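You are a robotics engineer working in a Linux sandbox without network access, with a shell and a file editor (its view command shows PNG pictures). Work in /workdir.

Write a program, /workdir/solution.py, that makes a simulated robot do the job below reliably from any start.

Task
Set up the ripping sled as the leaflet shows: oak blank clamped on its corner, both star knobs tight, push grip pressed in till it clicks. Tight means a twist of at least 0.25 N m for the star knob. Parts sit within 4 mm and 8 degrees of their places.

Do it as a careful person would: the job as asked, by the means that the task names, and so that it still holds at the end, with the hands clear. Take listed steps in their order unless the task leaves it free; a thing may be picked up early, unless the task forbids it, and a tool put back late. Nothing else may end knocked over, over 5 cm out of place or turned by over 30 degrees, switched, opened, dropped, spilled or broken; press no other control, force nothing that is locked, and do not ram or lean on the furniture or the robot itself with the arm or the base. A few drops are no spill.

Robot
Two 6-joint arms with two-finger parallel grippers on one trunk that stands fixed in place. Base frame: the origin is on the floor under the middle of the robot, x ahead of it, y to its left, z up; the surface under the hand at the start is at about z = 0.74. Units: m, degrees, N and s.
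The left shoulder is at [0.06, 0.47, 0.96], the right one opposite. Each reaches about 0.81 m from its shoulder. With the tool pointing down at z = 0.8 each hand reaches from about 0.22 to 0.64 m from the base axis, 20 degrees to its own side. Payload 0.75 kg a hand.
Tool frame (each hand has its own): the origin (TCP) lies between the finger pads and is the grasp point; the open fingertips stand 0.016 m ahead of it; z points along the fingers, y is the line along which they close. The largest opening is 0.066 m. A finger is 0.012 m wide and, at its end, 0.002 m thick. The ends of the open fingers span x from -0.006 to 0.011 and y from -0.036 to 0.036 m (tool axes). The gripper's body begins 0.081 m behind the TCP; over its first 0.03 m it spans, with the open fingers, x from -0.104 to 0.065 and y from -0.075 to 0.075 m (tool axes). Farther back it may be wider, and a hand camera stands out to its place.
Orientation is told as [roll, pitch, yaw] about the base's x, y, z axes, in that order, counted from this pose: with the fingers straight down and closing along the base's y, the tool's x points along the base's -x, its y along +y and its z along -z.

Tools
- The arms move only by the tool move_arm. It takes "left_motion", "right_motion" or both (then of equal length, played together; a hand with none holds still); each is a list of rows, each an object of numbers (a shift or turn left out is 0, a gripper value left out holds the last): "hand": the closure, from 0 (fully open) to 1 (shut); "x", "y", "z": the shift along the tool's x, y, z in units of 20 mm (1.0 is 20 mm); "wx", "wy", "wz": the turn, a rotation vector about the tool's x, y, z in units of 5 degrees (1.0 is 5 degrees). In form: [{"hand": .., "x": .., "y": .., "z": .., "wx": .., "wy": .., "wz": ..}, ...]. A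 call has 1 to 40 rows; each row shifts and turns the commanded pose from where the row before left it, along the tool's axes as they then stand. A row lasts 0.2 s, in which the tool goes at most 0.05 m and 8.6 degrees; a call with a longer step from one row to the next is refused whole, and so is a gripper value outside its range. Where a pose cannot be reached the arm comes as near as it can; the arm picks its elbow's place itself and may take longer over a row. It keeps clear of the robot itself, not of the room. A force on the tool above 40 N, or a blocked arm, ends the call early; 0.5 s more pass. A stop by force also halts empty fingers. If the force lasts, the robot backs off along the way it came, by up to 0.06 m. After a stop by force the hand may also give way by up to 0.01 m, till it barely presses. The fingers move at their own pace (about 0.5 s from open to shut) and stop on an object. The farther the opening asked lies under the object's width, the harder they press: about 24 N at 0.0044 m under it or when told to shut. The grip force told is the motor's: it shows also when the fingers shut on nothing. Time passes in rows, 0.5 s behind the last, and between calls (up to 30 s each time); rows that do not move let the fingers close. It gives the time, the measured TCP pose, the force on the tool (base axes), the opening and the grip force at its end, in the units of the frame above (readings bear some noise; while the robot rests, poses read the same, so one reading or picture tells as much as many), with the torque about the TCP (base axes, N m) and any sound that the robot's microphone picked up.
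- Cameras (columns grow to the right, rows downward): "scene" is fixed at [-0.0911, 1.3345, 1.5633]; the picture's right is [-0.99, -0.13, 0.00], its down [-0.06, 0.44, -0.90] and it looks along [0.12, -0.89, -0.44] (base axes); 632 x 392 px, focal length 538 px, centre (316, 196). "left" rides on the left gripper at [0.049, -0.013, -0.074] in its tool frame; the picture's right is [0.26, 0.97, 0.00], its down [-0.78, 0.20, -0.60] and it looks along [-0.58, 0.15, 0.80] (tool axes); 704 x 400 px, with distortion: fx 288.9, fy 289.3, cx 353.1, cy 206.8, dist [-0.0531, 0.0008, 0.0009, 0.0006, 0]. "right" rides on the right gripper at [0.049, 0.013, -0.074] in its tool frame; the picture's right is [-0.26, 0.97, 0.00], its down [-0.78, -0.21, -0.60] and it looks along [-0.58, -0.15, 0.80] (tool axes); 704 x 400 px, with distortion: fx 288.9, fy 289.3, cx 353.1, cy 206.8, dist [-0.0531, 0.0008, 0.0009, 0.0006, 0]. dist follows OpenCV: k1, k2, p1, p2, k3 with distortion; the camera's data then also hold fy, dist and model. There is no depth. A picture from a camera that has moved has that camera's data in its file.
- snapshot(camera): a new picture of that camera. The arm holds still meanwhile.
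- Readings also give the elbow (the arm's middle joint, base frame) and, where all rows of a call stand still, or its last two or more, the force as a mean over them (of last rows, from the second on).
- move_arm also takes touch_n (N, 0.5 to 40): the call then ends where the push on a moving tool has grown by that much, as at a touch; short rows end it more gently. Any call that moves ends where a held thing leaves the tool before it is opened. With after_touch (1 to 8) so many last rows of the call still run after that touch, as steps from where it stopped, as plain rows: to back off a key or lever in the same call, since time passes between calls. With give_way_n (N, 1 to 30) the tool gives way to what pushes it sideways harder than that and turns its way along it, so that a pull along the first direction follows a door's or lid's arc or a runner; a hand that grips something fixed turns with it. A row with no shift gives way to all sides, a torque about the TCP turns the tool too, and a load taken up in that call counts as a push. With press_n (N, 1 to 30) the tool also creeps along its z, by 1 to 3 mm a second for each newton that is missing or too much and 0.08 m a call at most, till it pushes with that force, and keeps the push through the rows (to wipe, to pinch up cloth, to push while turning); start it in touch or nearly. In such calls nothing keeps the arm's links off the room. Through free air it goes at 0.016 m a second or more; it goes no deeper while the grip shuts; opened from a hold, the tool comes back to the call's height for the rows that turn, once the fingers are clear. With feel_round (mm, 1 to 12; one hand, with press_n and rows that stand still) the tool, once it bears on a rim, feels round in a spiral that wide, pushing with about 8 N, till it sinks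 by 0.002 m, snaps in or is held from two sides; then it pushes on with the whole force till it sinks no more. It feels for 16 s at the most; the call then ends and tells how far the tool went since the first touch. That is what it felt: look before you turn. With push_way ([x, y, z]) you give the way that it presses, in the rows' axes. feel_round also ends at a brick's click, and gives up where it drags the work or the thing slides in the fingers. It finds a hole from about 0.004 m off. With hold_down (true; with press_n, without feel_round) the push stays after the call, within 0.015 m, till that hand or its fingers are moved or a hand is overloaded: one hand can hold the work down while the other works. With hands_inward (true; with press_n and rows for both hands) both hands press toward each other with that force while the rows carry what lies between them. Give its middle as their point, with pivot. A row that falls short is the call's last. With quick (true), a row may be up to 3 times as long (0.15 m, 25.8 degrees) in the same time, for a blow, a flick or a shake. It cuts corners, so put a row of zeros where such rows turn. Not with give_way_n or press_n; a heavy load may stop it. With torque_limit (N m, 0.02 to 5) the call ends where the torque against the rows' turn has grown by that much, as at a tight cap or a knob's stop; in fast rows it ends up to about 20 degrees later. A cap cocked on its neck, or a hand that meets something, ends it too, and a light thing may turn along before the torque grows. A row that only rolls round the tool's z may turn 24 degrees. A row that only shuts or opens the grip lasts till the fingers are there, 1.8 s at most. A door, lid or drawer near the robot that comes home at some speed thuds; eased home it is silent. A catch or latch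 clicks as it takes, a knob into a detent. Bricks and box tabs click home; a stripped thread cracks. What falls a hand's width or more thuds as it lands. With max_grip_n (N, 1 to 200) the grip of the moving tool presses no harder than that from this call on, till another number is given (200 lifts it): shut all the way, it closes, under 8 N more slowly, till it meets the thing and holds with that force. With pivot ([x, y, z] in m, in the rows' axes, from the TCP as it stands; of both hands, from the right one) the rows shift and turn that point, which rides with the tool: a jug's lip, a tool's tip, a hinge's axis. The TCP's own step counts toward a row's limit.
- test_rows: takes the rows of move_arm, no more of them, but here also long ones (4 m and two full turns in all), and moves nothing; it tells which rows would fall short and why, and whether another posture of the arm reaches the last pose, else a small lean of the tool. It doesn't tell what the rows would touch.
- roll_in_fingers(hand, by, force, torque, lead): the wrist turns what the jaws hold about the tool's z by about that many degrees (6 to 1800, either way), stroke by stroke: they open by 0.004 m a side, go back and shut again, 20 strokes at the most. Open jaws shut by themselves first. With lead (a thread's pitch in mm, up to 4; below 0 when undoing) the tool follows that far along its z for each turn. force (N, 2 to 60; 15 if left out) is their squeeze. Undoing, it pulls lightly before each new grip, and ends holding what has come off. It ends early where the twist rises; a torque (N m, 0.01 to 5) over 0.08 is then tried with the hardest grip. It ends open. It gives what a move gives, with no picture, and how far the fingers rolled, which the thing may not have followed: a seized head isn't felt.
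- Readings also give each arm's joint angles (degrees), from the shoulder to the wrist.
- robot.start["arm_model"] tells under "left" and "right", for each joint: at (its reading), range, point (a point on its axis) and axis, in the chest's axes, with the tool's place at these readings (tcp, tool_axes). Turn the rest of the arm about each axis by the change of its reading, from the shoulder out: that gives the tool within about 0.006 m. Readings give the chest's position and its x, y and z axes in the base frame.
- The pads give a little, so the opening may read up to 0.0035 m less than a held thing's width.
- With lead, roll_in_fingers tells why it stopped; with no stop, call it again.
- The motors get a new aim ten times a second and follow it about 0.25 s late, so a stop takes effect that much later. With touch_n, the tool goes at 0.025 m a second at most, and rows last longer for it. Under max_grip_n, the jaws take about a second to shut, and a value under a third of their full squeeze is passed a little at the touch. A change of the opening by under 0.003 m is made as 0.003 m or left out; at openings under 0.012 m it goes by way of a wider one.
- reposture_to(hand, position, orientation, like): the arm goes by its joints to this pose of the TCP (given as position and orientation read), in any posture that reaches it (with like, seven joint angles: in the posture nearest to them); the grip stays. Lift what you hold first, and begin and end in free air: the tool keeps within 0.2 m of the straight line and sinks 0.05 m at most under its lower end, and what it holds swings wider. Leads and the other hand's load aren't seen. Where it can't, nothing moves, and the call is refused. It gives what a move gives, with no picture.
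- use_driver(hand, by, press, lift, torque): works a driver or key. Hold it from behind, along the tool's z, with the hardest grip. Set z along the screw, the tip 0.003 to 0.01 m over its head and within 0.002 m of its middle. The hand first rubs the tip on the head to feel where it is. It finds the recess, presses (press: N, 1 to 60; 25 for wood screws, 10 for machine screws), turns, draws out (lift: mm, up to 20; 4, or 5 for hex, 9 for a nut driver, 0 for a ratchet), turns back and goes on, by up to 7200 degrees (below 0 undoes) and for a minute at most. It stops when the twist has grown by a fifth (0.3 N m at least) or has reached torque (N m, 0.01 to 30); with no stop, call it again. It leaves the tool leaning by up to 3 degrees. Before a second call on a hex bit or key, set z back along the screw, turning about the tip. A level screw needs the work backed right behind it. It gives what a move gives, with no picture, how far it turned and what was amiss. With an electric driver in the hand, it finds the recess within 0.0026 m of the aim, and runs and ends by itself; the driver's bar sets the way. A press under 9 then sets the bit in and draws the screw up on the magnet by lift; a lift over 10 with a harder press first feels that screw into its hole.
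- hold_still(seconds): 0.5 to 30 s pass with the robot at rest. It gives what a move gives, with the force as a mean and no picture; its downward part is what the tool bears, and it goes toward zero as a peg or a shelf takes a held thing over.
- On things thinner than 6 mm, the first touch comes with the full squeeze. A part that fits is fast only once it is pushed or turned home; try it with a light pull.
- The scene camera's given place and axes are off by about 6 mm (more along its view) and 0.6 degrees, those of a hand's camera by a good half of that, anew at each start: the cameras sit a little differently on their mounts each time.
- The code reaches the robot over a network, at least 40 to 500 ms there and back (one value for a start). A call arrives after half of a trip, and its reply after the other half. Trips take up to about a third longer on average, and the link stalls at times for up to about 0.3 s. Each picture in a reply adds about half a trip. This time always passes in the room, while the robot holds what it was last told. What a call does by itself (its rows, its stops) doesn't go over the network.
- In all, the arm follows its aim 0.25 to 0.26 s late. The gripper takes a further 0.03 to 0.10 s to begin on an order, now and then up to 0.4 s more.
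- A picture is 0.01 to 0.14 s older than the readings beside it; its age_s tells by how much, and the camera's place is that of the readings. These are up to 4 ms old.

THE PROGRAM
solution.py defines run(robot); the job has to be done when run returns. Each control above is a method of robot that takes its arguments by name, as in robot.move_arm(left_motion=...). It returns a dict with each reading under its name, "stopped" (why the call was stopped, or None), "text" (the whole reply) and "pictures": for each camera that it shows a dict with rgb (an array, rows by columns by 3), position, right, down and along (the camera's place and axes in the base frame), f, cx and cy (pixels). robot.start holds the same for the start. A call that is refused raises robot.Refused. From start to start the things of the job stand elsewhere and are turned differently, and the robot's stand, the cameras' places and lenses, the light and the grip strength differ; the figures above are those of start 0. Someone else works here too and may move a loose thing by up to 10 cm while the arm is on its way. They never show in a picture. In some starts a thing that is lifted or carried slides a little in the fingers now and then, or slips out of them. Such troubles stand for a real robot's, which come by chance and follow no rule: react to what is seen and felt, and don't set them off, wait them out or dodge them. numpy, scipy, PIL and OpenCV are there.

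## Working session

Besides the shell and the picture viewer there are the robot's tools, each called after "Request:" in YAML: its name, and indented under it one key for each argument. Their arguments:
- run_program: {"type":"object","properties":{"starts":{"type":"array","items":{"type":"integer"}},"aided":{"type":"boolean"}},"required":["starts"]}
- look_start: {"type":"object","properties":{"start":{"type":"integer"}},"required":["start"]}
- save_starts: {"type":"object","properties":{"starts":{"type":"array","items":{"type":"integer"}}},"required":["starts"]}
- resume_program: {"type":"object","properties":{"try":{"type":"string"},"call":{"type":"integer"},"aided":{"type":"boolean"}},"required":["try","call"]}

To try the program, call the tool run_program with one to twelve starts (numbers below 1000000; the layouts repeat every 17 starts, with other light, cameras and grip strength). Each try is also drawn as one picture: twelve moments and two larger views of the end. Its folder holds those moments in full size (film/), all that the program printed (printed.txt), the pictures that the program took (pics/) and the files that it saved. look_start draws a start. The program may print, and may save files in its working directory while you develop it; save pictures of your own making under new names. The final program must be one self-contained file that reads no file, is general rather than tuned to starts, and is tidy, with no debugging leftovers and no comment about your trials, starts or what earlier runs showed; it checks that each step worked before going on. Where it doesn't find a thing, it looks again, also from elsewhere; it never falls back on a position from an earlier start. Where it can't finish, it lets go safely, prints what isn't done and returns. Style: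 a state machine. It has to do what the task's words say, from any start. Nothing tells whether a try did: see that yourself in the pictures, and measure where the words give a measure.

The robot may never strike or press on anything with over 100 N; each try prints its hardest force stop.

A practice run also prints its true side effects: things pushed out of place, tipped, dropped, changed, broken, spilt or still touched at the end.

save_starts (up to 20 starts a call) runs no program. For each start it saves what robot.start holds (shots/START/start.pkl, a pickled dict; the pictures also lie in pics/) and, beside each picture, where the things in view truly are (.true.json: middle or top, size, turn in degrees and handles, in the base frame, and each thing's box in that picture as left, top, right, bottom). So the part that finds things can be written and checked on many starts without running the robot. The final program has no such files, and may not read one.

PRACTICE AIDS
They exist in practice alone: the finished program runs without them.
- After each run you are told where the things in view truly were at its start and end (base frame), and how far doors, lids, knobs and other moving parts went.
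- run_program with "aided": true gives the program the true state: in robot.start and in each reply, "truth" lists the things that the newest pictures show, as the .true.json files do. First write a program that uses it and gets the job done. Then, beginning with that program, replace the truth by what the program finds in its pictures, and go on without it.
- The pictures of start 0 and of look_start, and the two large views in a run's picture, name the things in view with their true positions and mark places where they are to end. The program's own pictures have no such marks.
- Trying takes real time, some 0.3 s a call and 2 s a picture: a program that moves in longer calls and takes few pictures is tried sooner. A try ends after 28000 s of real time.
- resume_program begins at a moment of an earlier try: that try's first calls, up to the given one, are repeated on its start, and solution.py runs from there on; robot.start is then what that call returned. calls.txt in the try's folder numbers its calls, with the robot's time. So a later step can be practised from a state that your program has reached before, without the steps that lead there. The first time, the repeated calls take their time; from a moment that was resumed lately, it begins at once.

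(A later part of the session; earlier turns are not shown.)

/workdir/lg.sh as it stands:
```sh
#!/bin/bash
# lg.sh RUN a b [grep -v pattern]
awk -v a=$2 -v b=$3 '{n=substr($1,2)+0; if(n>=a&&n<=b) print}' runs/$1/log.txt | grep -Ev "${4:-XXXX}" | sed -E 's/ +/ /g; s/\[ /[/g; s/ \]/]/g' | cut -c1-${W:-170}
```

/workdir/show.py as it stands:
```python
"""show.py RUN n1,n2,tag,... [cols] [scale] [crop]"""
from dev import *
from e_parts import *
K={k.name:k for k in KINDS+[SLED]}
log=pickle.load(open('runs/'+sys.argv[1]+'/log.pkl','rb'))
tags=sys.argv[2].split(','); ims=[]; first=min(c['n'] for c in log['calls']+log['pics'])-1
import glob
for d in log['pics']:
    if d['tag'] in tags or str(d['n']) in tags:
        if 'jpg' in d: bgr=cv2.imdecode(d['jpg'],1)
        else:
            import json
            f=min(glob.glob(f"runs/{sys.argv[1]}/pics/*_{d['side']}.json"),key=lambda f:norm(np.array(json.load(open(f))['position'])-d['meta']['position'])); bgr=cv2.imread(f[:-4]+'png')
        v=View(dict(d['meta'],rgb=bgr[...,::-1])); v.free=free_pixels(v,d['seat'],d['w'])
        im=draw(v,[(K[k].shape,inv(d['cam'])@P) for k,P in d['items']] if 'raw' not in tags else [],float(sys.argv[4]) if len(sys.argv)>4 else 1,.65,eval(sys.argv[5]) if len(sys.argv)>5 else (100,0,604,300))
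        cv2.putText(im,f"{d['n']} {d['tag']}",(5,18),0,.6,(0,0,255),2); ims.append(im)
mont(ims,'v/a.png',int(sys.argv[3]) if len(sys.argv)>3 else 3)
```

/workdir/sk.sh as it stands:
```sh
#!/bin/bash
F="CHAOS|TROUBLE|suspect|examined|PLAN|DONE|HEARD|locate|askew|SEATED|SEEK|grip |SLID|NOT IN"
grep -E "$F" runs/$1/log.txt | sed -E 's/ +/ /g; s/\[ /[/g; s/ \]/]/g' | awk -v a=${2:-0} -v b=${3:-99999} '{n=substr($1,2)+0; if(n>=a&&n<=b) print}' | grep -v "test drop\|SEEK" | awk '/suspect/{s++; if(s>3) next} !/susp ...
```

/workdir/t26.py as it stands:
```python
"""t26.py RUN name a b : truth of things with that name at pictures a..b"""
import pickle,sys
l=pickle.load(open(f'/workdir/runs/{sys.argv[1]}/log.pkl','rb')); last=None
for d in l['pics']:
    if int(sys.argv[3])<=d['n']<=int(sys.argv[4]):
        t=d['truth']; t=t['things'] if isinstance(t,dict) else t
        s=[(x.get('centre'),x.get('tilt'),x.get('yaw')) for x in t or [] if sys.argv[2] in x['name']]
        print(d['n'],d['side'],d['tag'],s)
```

```bash
cd /workdir && ./sk.sh 023_start0 480 1260 | grep -v "locate\|grip [0-9]\|askew\|SEATED"; grep found runs/023_start*/log.txt | grep knob
```

```text
[480] CHAOS hover push grip [348.3 -259.1 826.6]
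[489] suspect 0.71 [330. -221.4 755.3] lying 0
[496] examined False 0.72 [330.2 -221.2 754.2] lying 0 up [-1. -0. 0.1]
[496] PLAN push grip [330.2 -221.2 754.2] right tilt 28 > 54 pad [0. 0. 29.] cost 4.42 to [476.3 -21.8 747.7]
[539] HEARD snap
[541] DONE push grip
[541] PLAN heel post [545.6 -238.1 778.1] right tilt 0 > 0 pad [0. 0. 28.] cost 0.00 to [482.3 -92.1 747.5]
[572] DONE heel post
[572] PLAN heel post [304.7 -370.2 776.9] right tilt 29 > 30 pad [0. 0. 28.] cost 1.82 to [481.4 47.5 747.5]
[584] HEARD thud
[585] CHAOS hover heel post [514.9 -116.3 901.5]
[594] suspect 0.54 [576.8 -163.8 750.] lying 1
[601] examined False 0.58 [576.7 -164. 750.1] lying 1 up [-1. -0. 0.]
[601] examined True 0.58 [576.7 -164. 749.9] lying 1 up [0.8 -0.6 0.]
[601] PLAN heel post [576.7 -164. 749.9] right tilt 36 > 54 pad [0. 0. 52.] cost 7.62 to [481.4 47.5 747.5]
[620] CHAOS hover heel post [478.2 49.5 862.]
[630] TROUBLE the heel post isn't where it was
[640] suspect 0.56 [527.4 60.4 757.8] lying 1
[647] examined False 0.55 [528.5 60. 757.3] lying 1 up [-1. 0. -0.3]
[647] examined True 0.55 [528.5 60. 757.3] lying 1 up [-1. 0. -0.3]
[654] examined False 0.42 [530.9 59.7 760.2] lying 1 up [-1. 0. -0.2]
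[654] examined True 0.45 [528.6 59.6 759.5] lying 1 up [-0.1 -0.9 -0.3]
[662] suspect 0.52 [721.9 499.2 751.3] lying 1
[662] suspect 0.50 [306.7 -287.4 755.3] lying 1
[670] examined False 0.32 [737. 487.7 755.7] lying 1 up [-1. 0. 0.]
[670] examined True 0.32 [737. 487.7 755.7] lying 1 up [-1. 0. 0.]
[678] examined False 0.28 [292.2 -316.2 751.4] lying 1 up [-1. 0. -0.]
[678] examined True 0.28 [292.2 -316.2 751.4] lying 1 up [-1. 0. -0.]
[714] suspect 0.45 [244.3 -660.3 754.] lying 1
[714] suspect 0.43 [759.2 -759. 746.9] lying 1
[714] suspect 0.42 [227.7 -616.1 750.9] lying 1
[721] examined False 0.00 [0. 0. 37.4] lying 0 up [0. 0. 1.]
[721] examined True 0.00 [0. 0. 37.4] lying 0 up [0. 0. 1.]
[728] examined False 0.00 [0. 0. 37.4] lying 0 up [0. 0. 1.]
[728] examined True 0.00 [0. 0. 37.4] lying 0 up [0. 0. 1.]
[735] examined False 0.00 [0. 0. 37.4] lying 0 up [0. 0. 1.]
[735] examined True 0.00 [0. 0. 37.4] lying 0 up [0. 0. 1.]
[735] TROUBLE a heel post isn't to be found
[745] suspect 0.53 [527.9 60.9 758.1] lying 1
[745] suspect 0.46 [385.3 -35.6 771.7] lying 1
[752] examined False 0.54 [528.8 59.7 757.4] lying 1 up [-1. 0. -0.3]
[752] examined True 0.54 [528.8 59.7 757.3] lying 1 up [-0.8 0.5 -0.3]
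[752] PLAN heel post [528.8 59.7 757.3] left tilt 25 ~ 12 pad [-0. 0. 28.] cost 13.97 to [432.4 318.7 750.5]
[772] PLAN heel post [400.4 300. 750.5] left tilt 42 > 48 pad [0. 0. 28.] cost 5.08 to [481.1 47.4 747.5]
[806] DONE heel post
[806] PLAN blank [324.9 -53.8 754.5] right tilt 1 > 45 pad [0. 0. 0.] cost 2.16 to [405.2 -23.4 789.5]
[860] DONE blank
[860] PLAN clamp bar [584.8 213.8 746.9] left tilt 1 > 0 pad [0. 0. 8.5] cost 1.04 to [446.6 47.6 810.5]
[897] DONE clamp bar
[897] PLAN clamp bar [597.2 109.8 746.9] left tilt 12 ~ 12 pad [17. 0. 8.5] cost 6.59 to [300. 54. 739.5]
[921] PLAN clamp bar [299.6 48.3 747.4] right tilt 0 > 0 pad [0. 0. 8.5] cost 0.64 to [448.6 -92.9 810.5]
[950] DONE clamp bar
[950] PLAN washer [271.1 -309.1 753.] right tilt 5 > 6 pad [0. 0. 3.] cost 0.33 to [448.9 -92.3 826.5]
[965] CHAOS enter washer [447.1 -93.8 872.4]
[971] DONE washer
[971] PLAN washer [327. -308.6 753.7] right tilt 22 > 24 pad [0. 0. 3.] cost 1.71 to [447.8 48. 826.5]
[986] CHAOS hover washer [426.8 -208.7 838.7]
[995] suspect 0.86 [427.7 -208.5 741.9] lying 0
[995] suspect 0.53 [447.8 -101.5 838.7] lying 0
[1002] examined False 0.86 [427.6 -208.6 741.9] lying 0 up [0. 0. 1.]
[1002] PLAN washer [427.6 -208.6 741.9] right tilt 17 > 18 pad [0. 0. 6.2] cost 10.64 to [447.8 48. 826.5]
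[1041] DONE washer
[1041] PLAN star knob [492.6 -233.6 751.1] right tilt 0 > 0 pad [0. 0. 18.] cost 0.00 to [449.4 -92.2 828.]
[1053] CHAOS hover star knob [466.6 -120.4 877.9]
[1062] suspect 0.57 [462.5 -160.3 771.1] lying 3
[1062] suspect 0.55 [372.9 12.1 774.9] lying 2
[1069] examined False 0.54 [462.7 -160.7 771.] lying 3 up [0. -0. -1.]
[1069] examined True 0.54 [462.7 -160.7 771.] lying 3 up [-0. 0. -1.]
[1077] examined False 0.55 [369.3 -12.6 798.] lying 1 up [-0.9 0.1 0.4]
[1077] examined True 0.55 [369.3 -12.6 798.] lying 1 up [-0.9 0.1 0.4]
[1085] examined False 0.38 [462.7 -160.2 772.8] lying 3 up [-0. 0. -1.]
[1085] examined True 0.39 [463.1 -159.7 773.6] lying 3 up [-0.1 -0.1 -1.]
[1093] suspect 0.53 [462.5 -160.5 771.7] lying 3
[1093] suspect 0.63 [270.4 -440. 763.] lying 2
[1093] suspect 0.57 [254.9 -513.9 754.8] lying 2
[1101] examined False 0.00 [0. 0. 11.5] lying 0 up [0. 0. 1.]
[1101] examined True 0.00 [0. 0. 11.5] lying 0 up [0. 0. 1.]
[1108] examined False 0.00 [0. 0. 11.5] lying 0 up [0. 0. 1.]
[1108] examined True 0.00 [0. 0. 11.5] lying 0 up [0. 0. 1.]
[1143] suspect 0.53 [462.5 -160.5 771.7] lying 3
[1143] suspect 0.48 [481.1 453.3 742.5] lying 3
[1143] suspect 0.43 [479.8 385.8 743.1] lying 3
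[1150] examined False 0.39 [481.8 453.4 736.7] lying 3 up [0.2 0.1 -1.]
[1150] examined True 0.39 [481.8 453.4 736.7] lying 3 up [0.2 0.1 -1.]
[1157] examined False 0.42 [482.1 384.4 736.9] lying 3 up [0.2 0. -1.]
[1157] examined True 0.42 [482.1 384.4 736.9] lying 3 up [0.2 0. -1.]
[1164] examined False 0.35 [545. 452.7 745.2] lying 3 up [-0.1 -0.1 -1.]
[1164] examined True 0.35 [545. 452.7 745.2] lying 3 up [-0.1 -0.1 -1.]
[1171] examined False 0.35 [480.4 521.6 741.] lying 3 up [0.2 0. -1.]
[1171] examined True 0.35 [480.4 521.6 741.] lying 3 up [0.2 0. -1.]
[1171] TROUBLE a star knob isn't to be found
[1181] suspect 0.53 [462.4 -160.5 771.2] lying 3
[1181] suspect 0.51 [362.4 -70.8 757.9] lying 2
[1181] suspect 0.45 [401.9 -170.6 776.] lying 2
[1188] examined False 0.55 [462.5 -160.5 771.1] lying 3 up [0. -0. -1.]
[1188] examined True 0.55 [462.5 -160.6 771.2] lying 3 up [0. -0.1 -1.]
[1188] PLAN star knob [462.5 -160.6 771.2] right tilt 47 ~ 42 pad [0. -0. 15.5] cost 20.99 to [303. -186.1 758.5]
[1191] PLAN star knob [606.3 -151.5 751.] right tilt 18 > 18 pad [0. 0. 18.] cost 0.63 to [449.4 -92.2 828.]
[1202] HEARD thud
[1203] CHAOS hover star knob [550.8 -121. 854.]
[1212] suspect 0.66 [604.4 -71.9 741.5] lying 0
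[1219] examined False 0.44 [603.7 -72.4 741.9] lying 0 up [0. -0. 1.]
[1219] examined True 0.44 [603.7 -72.4 741.9] lying 0 up [0. -0. 1.]
[1226] examined False 0.57 [604.2 -72. 741.] lying 0 up [0. -0. 1.]
[1226] examined True 0.57 [604.2 -72. 741.] lying 0 up [0. -0. 1.]
[1226] PLAN star knob [604.2 -72. 741.] right tilt 26 > 24 pad [0. 0. 18.] cost 4.64 to [449.4 -92.2 828.]
[1229] PLAN star knob [604.2 -72.1 747.7] right tilt 26 > 18 pad [0. -0. 18.] cost 2.11 to [449.4 -92.2 828.]
[1232] PLAN star knob [604.8 -71.8 740.9] right tilt 28 > 24 pad [-0. -0. 18.] cost 5.01 to [449.4 -92.2 828.]
runs/023_start0/log.txt:[60] found star knob 0.68 [ 492.6 -233.6  751.1] lying 0
runs/023_start0/log.txt:[60] found star knob 0.63 [ 606.3 -151.5  751. ] lying 0
runs/023_start0/log.txt:[1171] TROUBLE a star knob isn't to be found
runs/023_start0/log.txt:[1601] TROUBLE a star knob isn't to be found
runs/023_start1/log.txt:[60] found star knob 0.74 [ 545.8 -172.9  752.1] lying 0
runs/023_start1/log.txt:[60] found star knob 0.71 [653.3 -39.9 752. ] lying 0
runs/023_start3/log.txt:[60] found star knob 0.74 [ 570.4 -284.7  751.5] lying 0
runs/023_start3/log.txt:[60] found star knob 0.69 [ 496.9 -300.2  751.3] lying 0
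runs/023_start4/log.txt:[60] found star knob 0.74 [624.2  75.  751. ] lying 0
runs/023_start4/log.txt:[60] found star knob 0.69 [ 603.5 -173.9  750.6] lying 0
runs/023_start5/log.txt:[60] found star knob 0.64 [ 319.3 -293.4  751.2] lying 0
runs/023_start5/log.txt:[60] found star knob 0.64 [ 571.3 -286.2  750.3] lying 0
runs/023_start5/log.txt:[792] TROUBLE a star knob isn't to be found
runs/023_start5/log.txt:[896] TROUBLE a star knob isn't to be found
runs/023_start5/log.txt:[1397] TROUBLE a star knob isn't to be found
runs/023_start5/log.txt:[1517] TROUBLE a star knob isn't to be found
runs/023_start5/log.txt:[1628] TROUBLE a star knob isn't to be found
runs/023_start6/log.txt:[60] found star knob 0.70 [417.8 -82.6 751.3] lying 0
runs/023_start6/log.txt:[60] found star knob 0.61 [619.3 -84.7 751. ] lying 0
runs/023_start6/log.txt:[897] TROUBLE a star knob isn't to be found
runs/023_start6/log.txt:[1007] TROUBLE a star knob isn't to be found
runs/023_start6/log.txt:[1102] TROUBLE a star knob isn't to be found
```

```bash
cd /workdir && ./py t26.py 023_start0 stop 410 420 | tail -2;  ./py t26.py 023_start0 vee 150 200 | tail -6; ./py t26.py 023_start0 knob 1200 1240 | tail -3; W=150 ./lg.sh 023_start0 836 860 | grep "SEATED\|IN\|witness"; ./py show.py 023_start0 1065,1067,1069,1215,1217,1219,1226,1229,1232 3 1 "(0,0,704,400)"
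```

```text
417 left seated [([0.619, 0.018, 0.748], 90, -58.0), ([0.409, 0.104, 0.773], 0, 89.0)]
420 left locate [([0.619, 0.018, 0.748], 90, -58.0), ([0.409, 0.104, 0.773], 0, 89.0)]
175 left examine [([0.41, 0.045, 0.768], 0, -90.0), ([0.41, -0.094, 0.768], 0, 90.0)]
179 right locate [([0.41, 0.045, 0.768], 0, -90.0), ([0.41, -0.094, 0.768], 0, 90.0)]
182 right locate [([0.41, 0.045, 0.768], 0, -90.0), ([0.41, -0.094, 0.768], 0, 90.0)]
194 right  [([0.41, 0.045, 0.768], 0, -90.0), ([0.409, -0.094, 0.768], 0, 90.0)]
196 right  [([0.41, 0.045, 0.768], 0, -90.0), ([0.409, -0.094, 0.768], 0, 90.0)]
198 right  [([0.41, 0.045, 0.768], 0, -90.0), ([0.409, -0.094, 0.768], 0, 90.0)]
1232 right locate [([0.465, -0.163, 0.772], 180, 49.0), ([0.607, -0.075, 0.751], 180, 154.0)]
1235 right locate [([0.465, -0.163, 0.772], 180, 49.0), ([0.607, -0.075, 0.751], 180, 154.0)]
1238 right locate [([0.465, -0.163, 0.772], 180, 49.0), ([0.607, -0.075, 0.751], 180, 154.0)]
[849] witness 0.77 130 [-1.4 -1.5 -0.4 -0.6 -2.3 -0.1] z [-0.7 -1.5 -1.3]
[849] IN [1.1 1.3 -2.8] [0.4 0.2 -0.2]
[860] SEATED? blank 0.74 435 [-0.5 -2.5 -0.1 0.2 -1.4 -0.] free 0.75 [-0.9 -2.5 -0.6 0.4 -1.7 -0.2]
```

View /workdir/v/a.png

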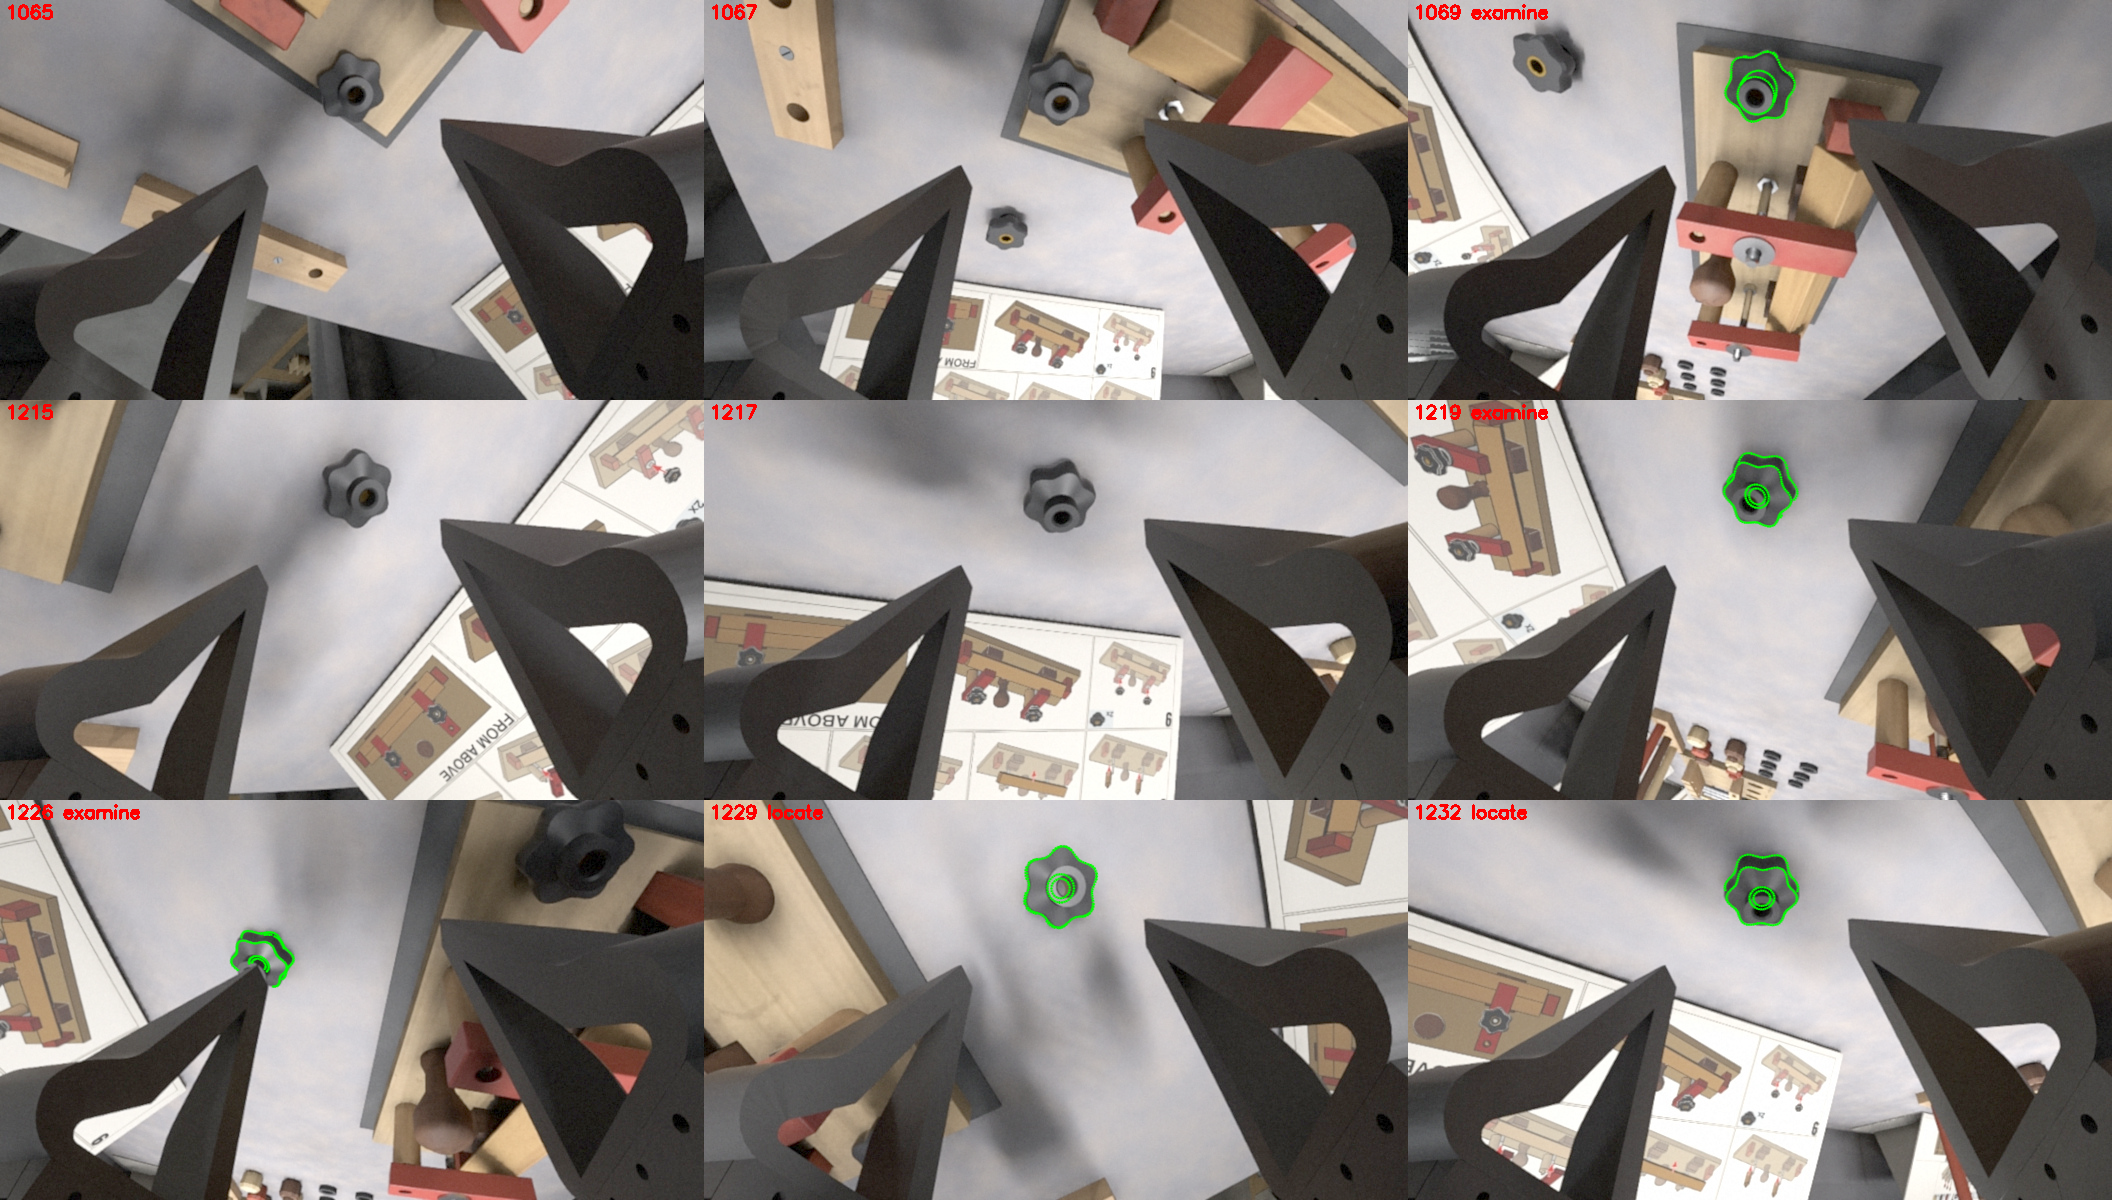

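```bash
cd /workdir && G="locate\|grip [0-9]\|askew\|SEATED\|DONE\|HEARD"; ./sk.sh 023_start3 210 780 | grep -v "$G" | head -70; ./sk.sh 023_start3 1415 1452; ./py t26.py 023_start3 knob 1420 1434 | tail -1
```

```text
[214] NOT IN [1.4 -1.9 13.] [0.6 0.8 -1.]
[221] CHAOS enter end stop [501.7 61.4 816.9]
[231] TROUBLE the end stop isn't where it was
[240] suspect 0.78 [537.2 42.3 769.1] lying 1
[240] suspect 0.55 [621.9 191.1 760.8] lying 1
[247] examined False 0.81 [537.6 41.7 767.4] lying 1 up [-0. 1. -0.]
[247] PLAN end stop [537.6 41.7 767.4] left tilt 36 > 54 pad [0. 0. 16.7] cost 9.42 to [506. 56.7 798.3]
[260] CHAOS hover end stop [516.7 54.5 885.2]
[270] TROUBLE the end stop isn't in its seat
[272] PLAN end stop [504.5 57.3 779.8] left tilt 12 > 12 pad [0. 0. 25.7] cost 0.28 to [505.5 56.3 798.3]
[289] TROUBLE the fingers missed the end stop
[292] PLAN end stop [505.8 61.1 771.7] left tilt 16 > 12 pad [0. -0. 16.7] cost 0.83 to [505.5 56.3 798.3]
[298] TROUBLE the end stop isn't where it was
[307] suspect 0.51 [618.9 187.9 765.1] lying 1
[314] examined False 0.00 [0. 0. 25.9] lying 0 up [0. 0. 1.]
[314] examined True 0.00 [0. 0. 25.9] lying 0 up [0. 0. 1.]
[321] examined False 0.00 [0. 0. 25.9] lying 0 up [0. 0. 1.]
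[321] examined True 0.00 [0. 0. 25.9] lying 0 up [0. 0. 1.]
[329] suspect 0.57 [747.5 502.2 744.7] lying 1
[329] suspect 0.50 [781.1 414.5 757.1] lying 2
[329] suspect 0.46 [740.9 367.7 768.9] lying 0
[337] examined False 0.32 [717.7 474.5 755.2] lying 2 up [-1. 0. 0.]
[337] examined True 0.32 [717.7 474.5 755.2] lying 2 up [-1. 0. 0.]
[344] examined False 0.27 [793.7 406. 748.9] lying 1 up [-0.1 1. -0.]
[344] examined True 0.27 [793.7 406. 748.9] lying 1 up [-0.1 1. -0.]
[379] suspect 0.78 [350.1 20.1 755.9] lying 2
[379] suspect 0.48 [786.2 408.8 753.6] lying 1
[379] suspect 0.48 [703.8 468. 759.1] lying 0
[387] examined False 0.82 [350. 20.4 753.8] lying 2 up [-1. 0. -0.]
[387] PLAN end stop [378.9 113.8 765.3] left tilt 12 > 12 pad [0. 0. 26.] cost 0.28 to [505.5 56.3 746.6]
[419] PLAN end stop [350. 20.4 753.8] right tilt 41 > 48 pad [0. 0. 25.7] cost 4.33 to [508.6 -201.2 798.3]
[450] PLAN push grip [711.7 -279.8 754.9] right tilt 29 ~ 5 pad [0. 0. 61.] cost 9.90 to [400. 63.1 749.7]
[463] CHAOS hover push grip [441.9 20.9 940.6]
[473] suspect 0.81 [414.3 104. 754.] lying 0
[480] examined False 0.73 [414.4 103.9 753.4] lying 0 up [-1. -0. 0.1]
[480] PLAN push grip [414.4 103.9 753.4] left tilt 2 ~ 1 pad [0. 0. 21.] cost 6.71 to [400. 63.1 749.7]
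[505] PLAN push grip [401. 25.4 754.3] right tilt 29 > 54 pad [0. 0. 29.] cost 4.71 to [573.5 -72.9 747.8]
[533] NOT IN [8.5 1.1 10.5] [0.9 23.9 -0.7]
[541] PLAN push grip [575.4 -73.3 848.5] right tilt 76 ~ 6 pad [-0. -0.2 28.1] cost 7.34 to [400. 63.1 749.7]
[552] PLAN push grip [400.6 25.6 754.3] right tilt 35 > 48 pad [0. 0. 61.] cost 4.80 to [575.4 -72. 747.8]
[601] PLAN heel post [353.3 -136.1 776.8] right tilt 12 > 12 pad [0. 0. 28.] cost 0.28 to [579. -143.2 747.6]
[613] CHAOS hover heel post [574.7 -136.3 927.3]
[623] TROUBLE the heel post isn't where it was
[632] suspect 0.56 [554.9 -178.7 769.9] lying 1
[632] suspect 0.43 [504.6 -25.5 786.6] lying 1
[639] examined False 0.55 [554.8 -179. 770.7] lying 1 up [-1. -0. -0.]
[639] examined True 0.55 [554.8 -179. 770.7] lying 1 up [0.7 -0.7 -0.]
[646] examined False 0.26 [484.9 -32.8 792.9] lying 0 up [-0.1 0. 1.]
[646] examined True 0.28 [477.5 -43.7 783.4] lying 1 up [0. -0.9 -0.3]
[653] examined False 0.56 [554.9 -178.9 771.5] lying 1 up [-1. -0. -0.]
[653] examined True 0.56 [554.8 -178.9 771.5] lying 1 up [-0.6 -0.8 -0.]
[653] PLAN heel post [554.8 -178.9 771.5] right tilt 44 > 48 pad [0. 0. 28.] cost 9.13 to [580.6 -3. 747.6]
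[656] PLAN heel post [554.6 -178.6 771.3] right tilt 6 ~ 6 pad [0. 0. 40.] cost 15.20 to [384.7 -311.1 750.6]
[669] CHAOS hover heel post [533.5 -184.2 879.7]
[678] suspect 0.57 [529.2 -186.6 777.6] lying 1
[685] examined False 0.49 [529.1 -186.7 777.7] lying 1 up [-1. 0. -0.3]
[685] examined True 0.50 [529. -186.6 777.9] lying 1 up [0.8 -0.5 -0.3]
[692] examined False 0.50 [529.6 -186.6 778.6] lying 1 up [-0.9 0. -0.3]
[692] examined True 0.50 [529.6 -186.5 778.7] lying 1 up [-0.5 -0.8 -0.3]
[700] suspect 0.67 [476.6 -434.6 767.4] lying 0
[700] suspect 0.57 [483. -551.4 746.8] lying 1
[700] suspect 0.45 [751. -624.1 752.9] lying 1
[708] examined False 0.00 [0. 0. 37.4] lying 0 up [0. 0. 1.]
[708] examined True 0.25 [460.1 -406.7 830.3] lying 1 up [-0.1 -0.2 -1.]
[715] examined False 0.00 [0. 0. 37.4] lying 0 up [0. 0. 1.]
[715] examined True 0.00 [0. 0. 37.4] lying 0 up [0. 0. 1.]
[750] suspect 0.47 [761.3 757.9 750.3] lying 1
[750] suspect 0.47 [835.4 463.7 752.2] lying 1
[750] suspect 0.42 [857.3 370.3 750.2] lying 1
[757] examined False 0.21 [744.8 754.9 750.9] lying 1 up [-1. 0. 0.1]
[1417] HEARD thud
[1418] CHAOS hover star knob [553.4 -26.2 974.9]
[1427] suspect 0.70 [542.1 -45.6 774.7] lying 1
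[1427] suspect 0.50 [470. -107.8 806.9] lying 2
[1427] suspect 0.44 [465.1 24.3 776.4] lying 2
[1434] examined False 0.33 [538.6 -47.7 783.] lying 2 up [-1. 0.1 -0.]
[1434] examined True 0.65 [542.3 -45.3 775.] lying 1 up [0.5 0.5 0.7]
[1434] TROUBLE the star knob isn't where it was
[1443] suspect 0.71 [542.2 -45.5 775.] lying 1
[1443] suspect 0.55 [469.4 24.3 779.8] lying 2
[1443] suspect 0.51 [597.5 -22.2 765.6] lying 1
[1450] examined False 0.33 [540.7 -48.5 783.5] lying 2 up [-1. 0. 0.]
[1450] examined True 0.65 [542.4 -45.5 774.4] lying 1 up [0.5 0.5 0.7]
[1450] TROUBLE the star knob isn't where it was
1434 right examine [([0.545, -0.147, 0.84], 0, 90.0), ([0.545, -0.048, 0.775], 48, -33.0)]
```

```bash
cd /workdir && G="locate\|grip [0-9]\|askew\|SEATED\|DONE\|HEARD\|examined True"; ./sk.sh 023_start5 680 730 | grep -v "$G"; ./py t26.py 023_start5 knob 690 700 | tail -1;  ./sk.sh 023_start5 896 960 | grep -v "$G"; ./sk.sh 023_start5 1270 1310 | grep -v "DONE"; echo; ./sk.sh 023_start6 770 815 | grep -v "$G"; ./py t26.py 023_start6 knob 780 800 | tail -1; ./sk.sh 023_start6 1007 1070 | grep -v "$G"; ./py t26.py 023_start6 knob 1040 1050 | tail -1
```

```text
[687] CHAOS hover star knob [446.7 -200.4 859.3]
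[703] examined False 0.28 [422.5 -163.6 801.3] lying 1 up [-0.9 0. 0.5]
[711] suspect 0.63 [431.9 -23.4 805.2] lying 2
[711] suspect 0.46 [415.3 -176.2 770.9] lying 1
[711] suspect 0.48 [283.8 -265.8 750.5] lying 3
[719] examined False 0.41 [418.8 3.7 774.2] lying 2 up [-1. 0. 0.2]
[726] examined False 0.35 [420.9 -150.1 770.1] lying 2 up [-1. 0. -0.]
699 right  [([0.287, -0.262, 0.751], 180, -44.0), ([0.573, -0.28, 0.751], 0, 8.0)]
[896] examined False 0.35 [542.5 326.5 744.9] lying 3 up [0.1 -0.1 -1.]
[896] TROUBLE a star knob isn't to be found
[906] suspect 0.51 [419.6 -51.1 768.8] lying 2
[913] examined False 0.36 [424.3 -36.7 771.6] lying 2 up [-1. -0. 0.]
[913] PLAN star knob [571.3 -286.2 750.3] right tilt 24 > 24 pad [-0. 0. 18.] cost 1.51 to [501.2 -11.2 827.6]
[1274] PLAN star knob [419.3 -19.3 759.6] right tilt 46 > 60 pad [0. 0. 18.] cost 8.06 to [495.8 -154.4 827.6]
[1277] askew 0.00 0.73 [1.6 12.4 -1. 1.9 2.9 -1.4]
[1277] locate star knob 0.73 157 [1.6 12.4 -1. 1.9 2.9 -1.4]
[1277] TROUBLE the star knob isn't where it was
[1286] suspect 0.61 [415.7 -97.1 766.8] lying 2
[1286] suspect 0.52 [415.2 -61.6 771.4] lying 1
[1286] suspect 0.44 [418.1 11.7 807.1] lying 1
[1293] examined False 0.32 [422.7 -96.8 765.5] lying 2 up [-1. 0.2 0.]
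[1293] examined True 0.46 [417.8 -73.2 799.5] lying 2 up [-0.8 -0.4 -0.4]
[1300] examined False 0.27 [423.5 -44.5 764.6] lying 2 up [-1. 0.2 0.1]
[1300] examined True 0.41 [417.6 -46.4 762.9] lying 2 up [0.8 -0.5 -0.3]
[1307] examined False 0.22 [479.7 -26.7 846.4] lying 0 up [-0.1 0.1 1.]
[1307] examined True 0.35 [416.7 0.1 790.7] lying 2 up [-0.6 0.8 -0.1]

[777] CHAOS hover star knob [423. -84.4 833.8]
[787] suspect 0.52 [421.6 -132.5 743.3] lying 0
[787] suspect 0.43 [421.1 38.8 800.] lying 1
[794] examined False 0.47 [421.5 -132.1 741.8] lying 0 up [0.1 -0.1 1.]
[802] examined False 0.28 [417.9 13.1 789.8] lying 1 up [-0.9 0.1 0.5]
[810] examined False 0.43 [420.8 -132.6 742.4] lying 0 up [-0. -0.1 1.]
800 left  [([0.422, -0.127, 0.751], 180, 36.0), ([0.619, -0.078, 0.751], 0, 4.0)]
[1007] examined False 0.00 [0. 0. 11.5] lying 0 up [0. 0. 1.]
[1007] TROUBLE a star knob isn't to be found
[1016] suspect 0.53 [421.6 -132.3 743.] lying 0
[1016] suspect 0.53 [421.7 50.6 785.3] lying 2
[1023] examined False 0.48 [421.6 -132. 741.2] lying 0 up [0.1 -0.1 1.]
[1023] PLAN star knob [619.3 -84.7 751.] right tilt 42 > 42 pad [0. 0. 18.] cost 4.38 to [499.2 47.5 827.9]
[1035] CHAOS hover star knob [582.3 -51.2 806.8]
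[1044] suspect 0.58 [526.2 -119.3 742.3] lying 0
[1051] examined False 0.47 [526.1 -118.9 741.7] lying 0 up [0.1 -0. 1.]
[1058] examined False 0.40 [525.9 -118.5 750.2] lying 3 up [-0.1 0.1 -1.]
[1066] suspect 0.51 [525.8 -119.5 750.5] lying 3
1049 right  [([0.422, -0.127, 0.751], 180, 36.0), ([0.526, -0.113, 0.751], 180, -97.0)]
```

```bash
cd /workdir && ls && wc -l src/*.py
```

```text
armfit.py
base.py
build.py
cal13.py
col.py
dev.py
e1.py
ed.py
fingerfit.py
fitlib.py
jl.py
lay.py
lg.sh
lint.py
mont.py
off.py
old_h_plan.py
old_src4
old_src5
old_src6
old_src7
old_src8
old_src9
partfit.py
pics
py
runs
shots
show.py
sk.sh
sledfit.py
sledm.py
solution.py
src
start0
t1.py
t10.py
t11.py
t12.py
t13.py
t14.py
t15.py
t16.py
t17.py
t18.py
t19.py
t2.py
t20.py
t21.py
t22.py
t23.py
t24.py
t25.py
t26.py
t3.py
t4.py
t5.py
t6.py
t7.py
t8.py
t9.py
tfind.py
v
vis.py
x1.py
x2.py
x3.py
x4.py
x6.py
x7.py
xlib.py
   110 src/a_geom.py
   131 src/b_shape.py
   174 src/c_view.py
    55 src/d_hand.py
   177 src/e_parts.py
   369 src/f_arm.py
   111 src/g_space.py
   278 src/h_find.py
   335 src/i_plan.py
   404 src/j_rig.py
   277 src/k_hands.py
   272 src/l_job.py
    40 src/z_dev.py
  2733 total
```

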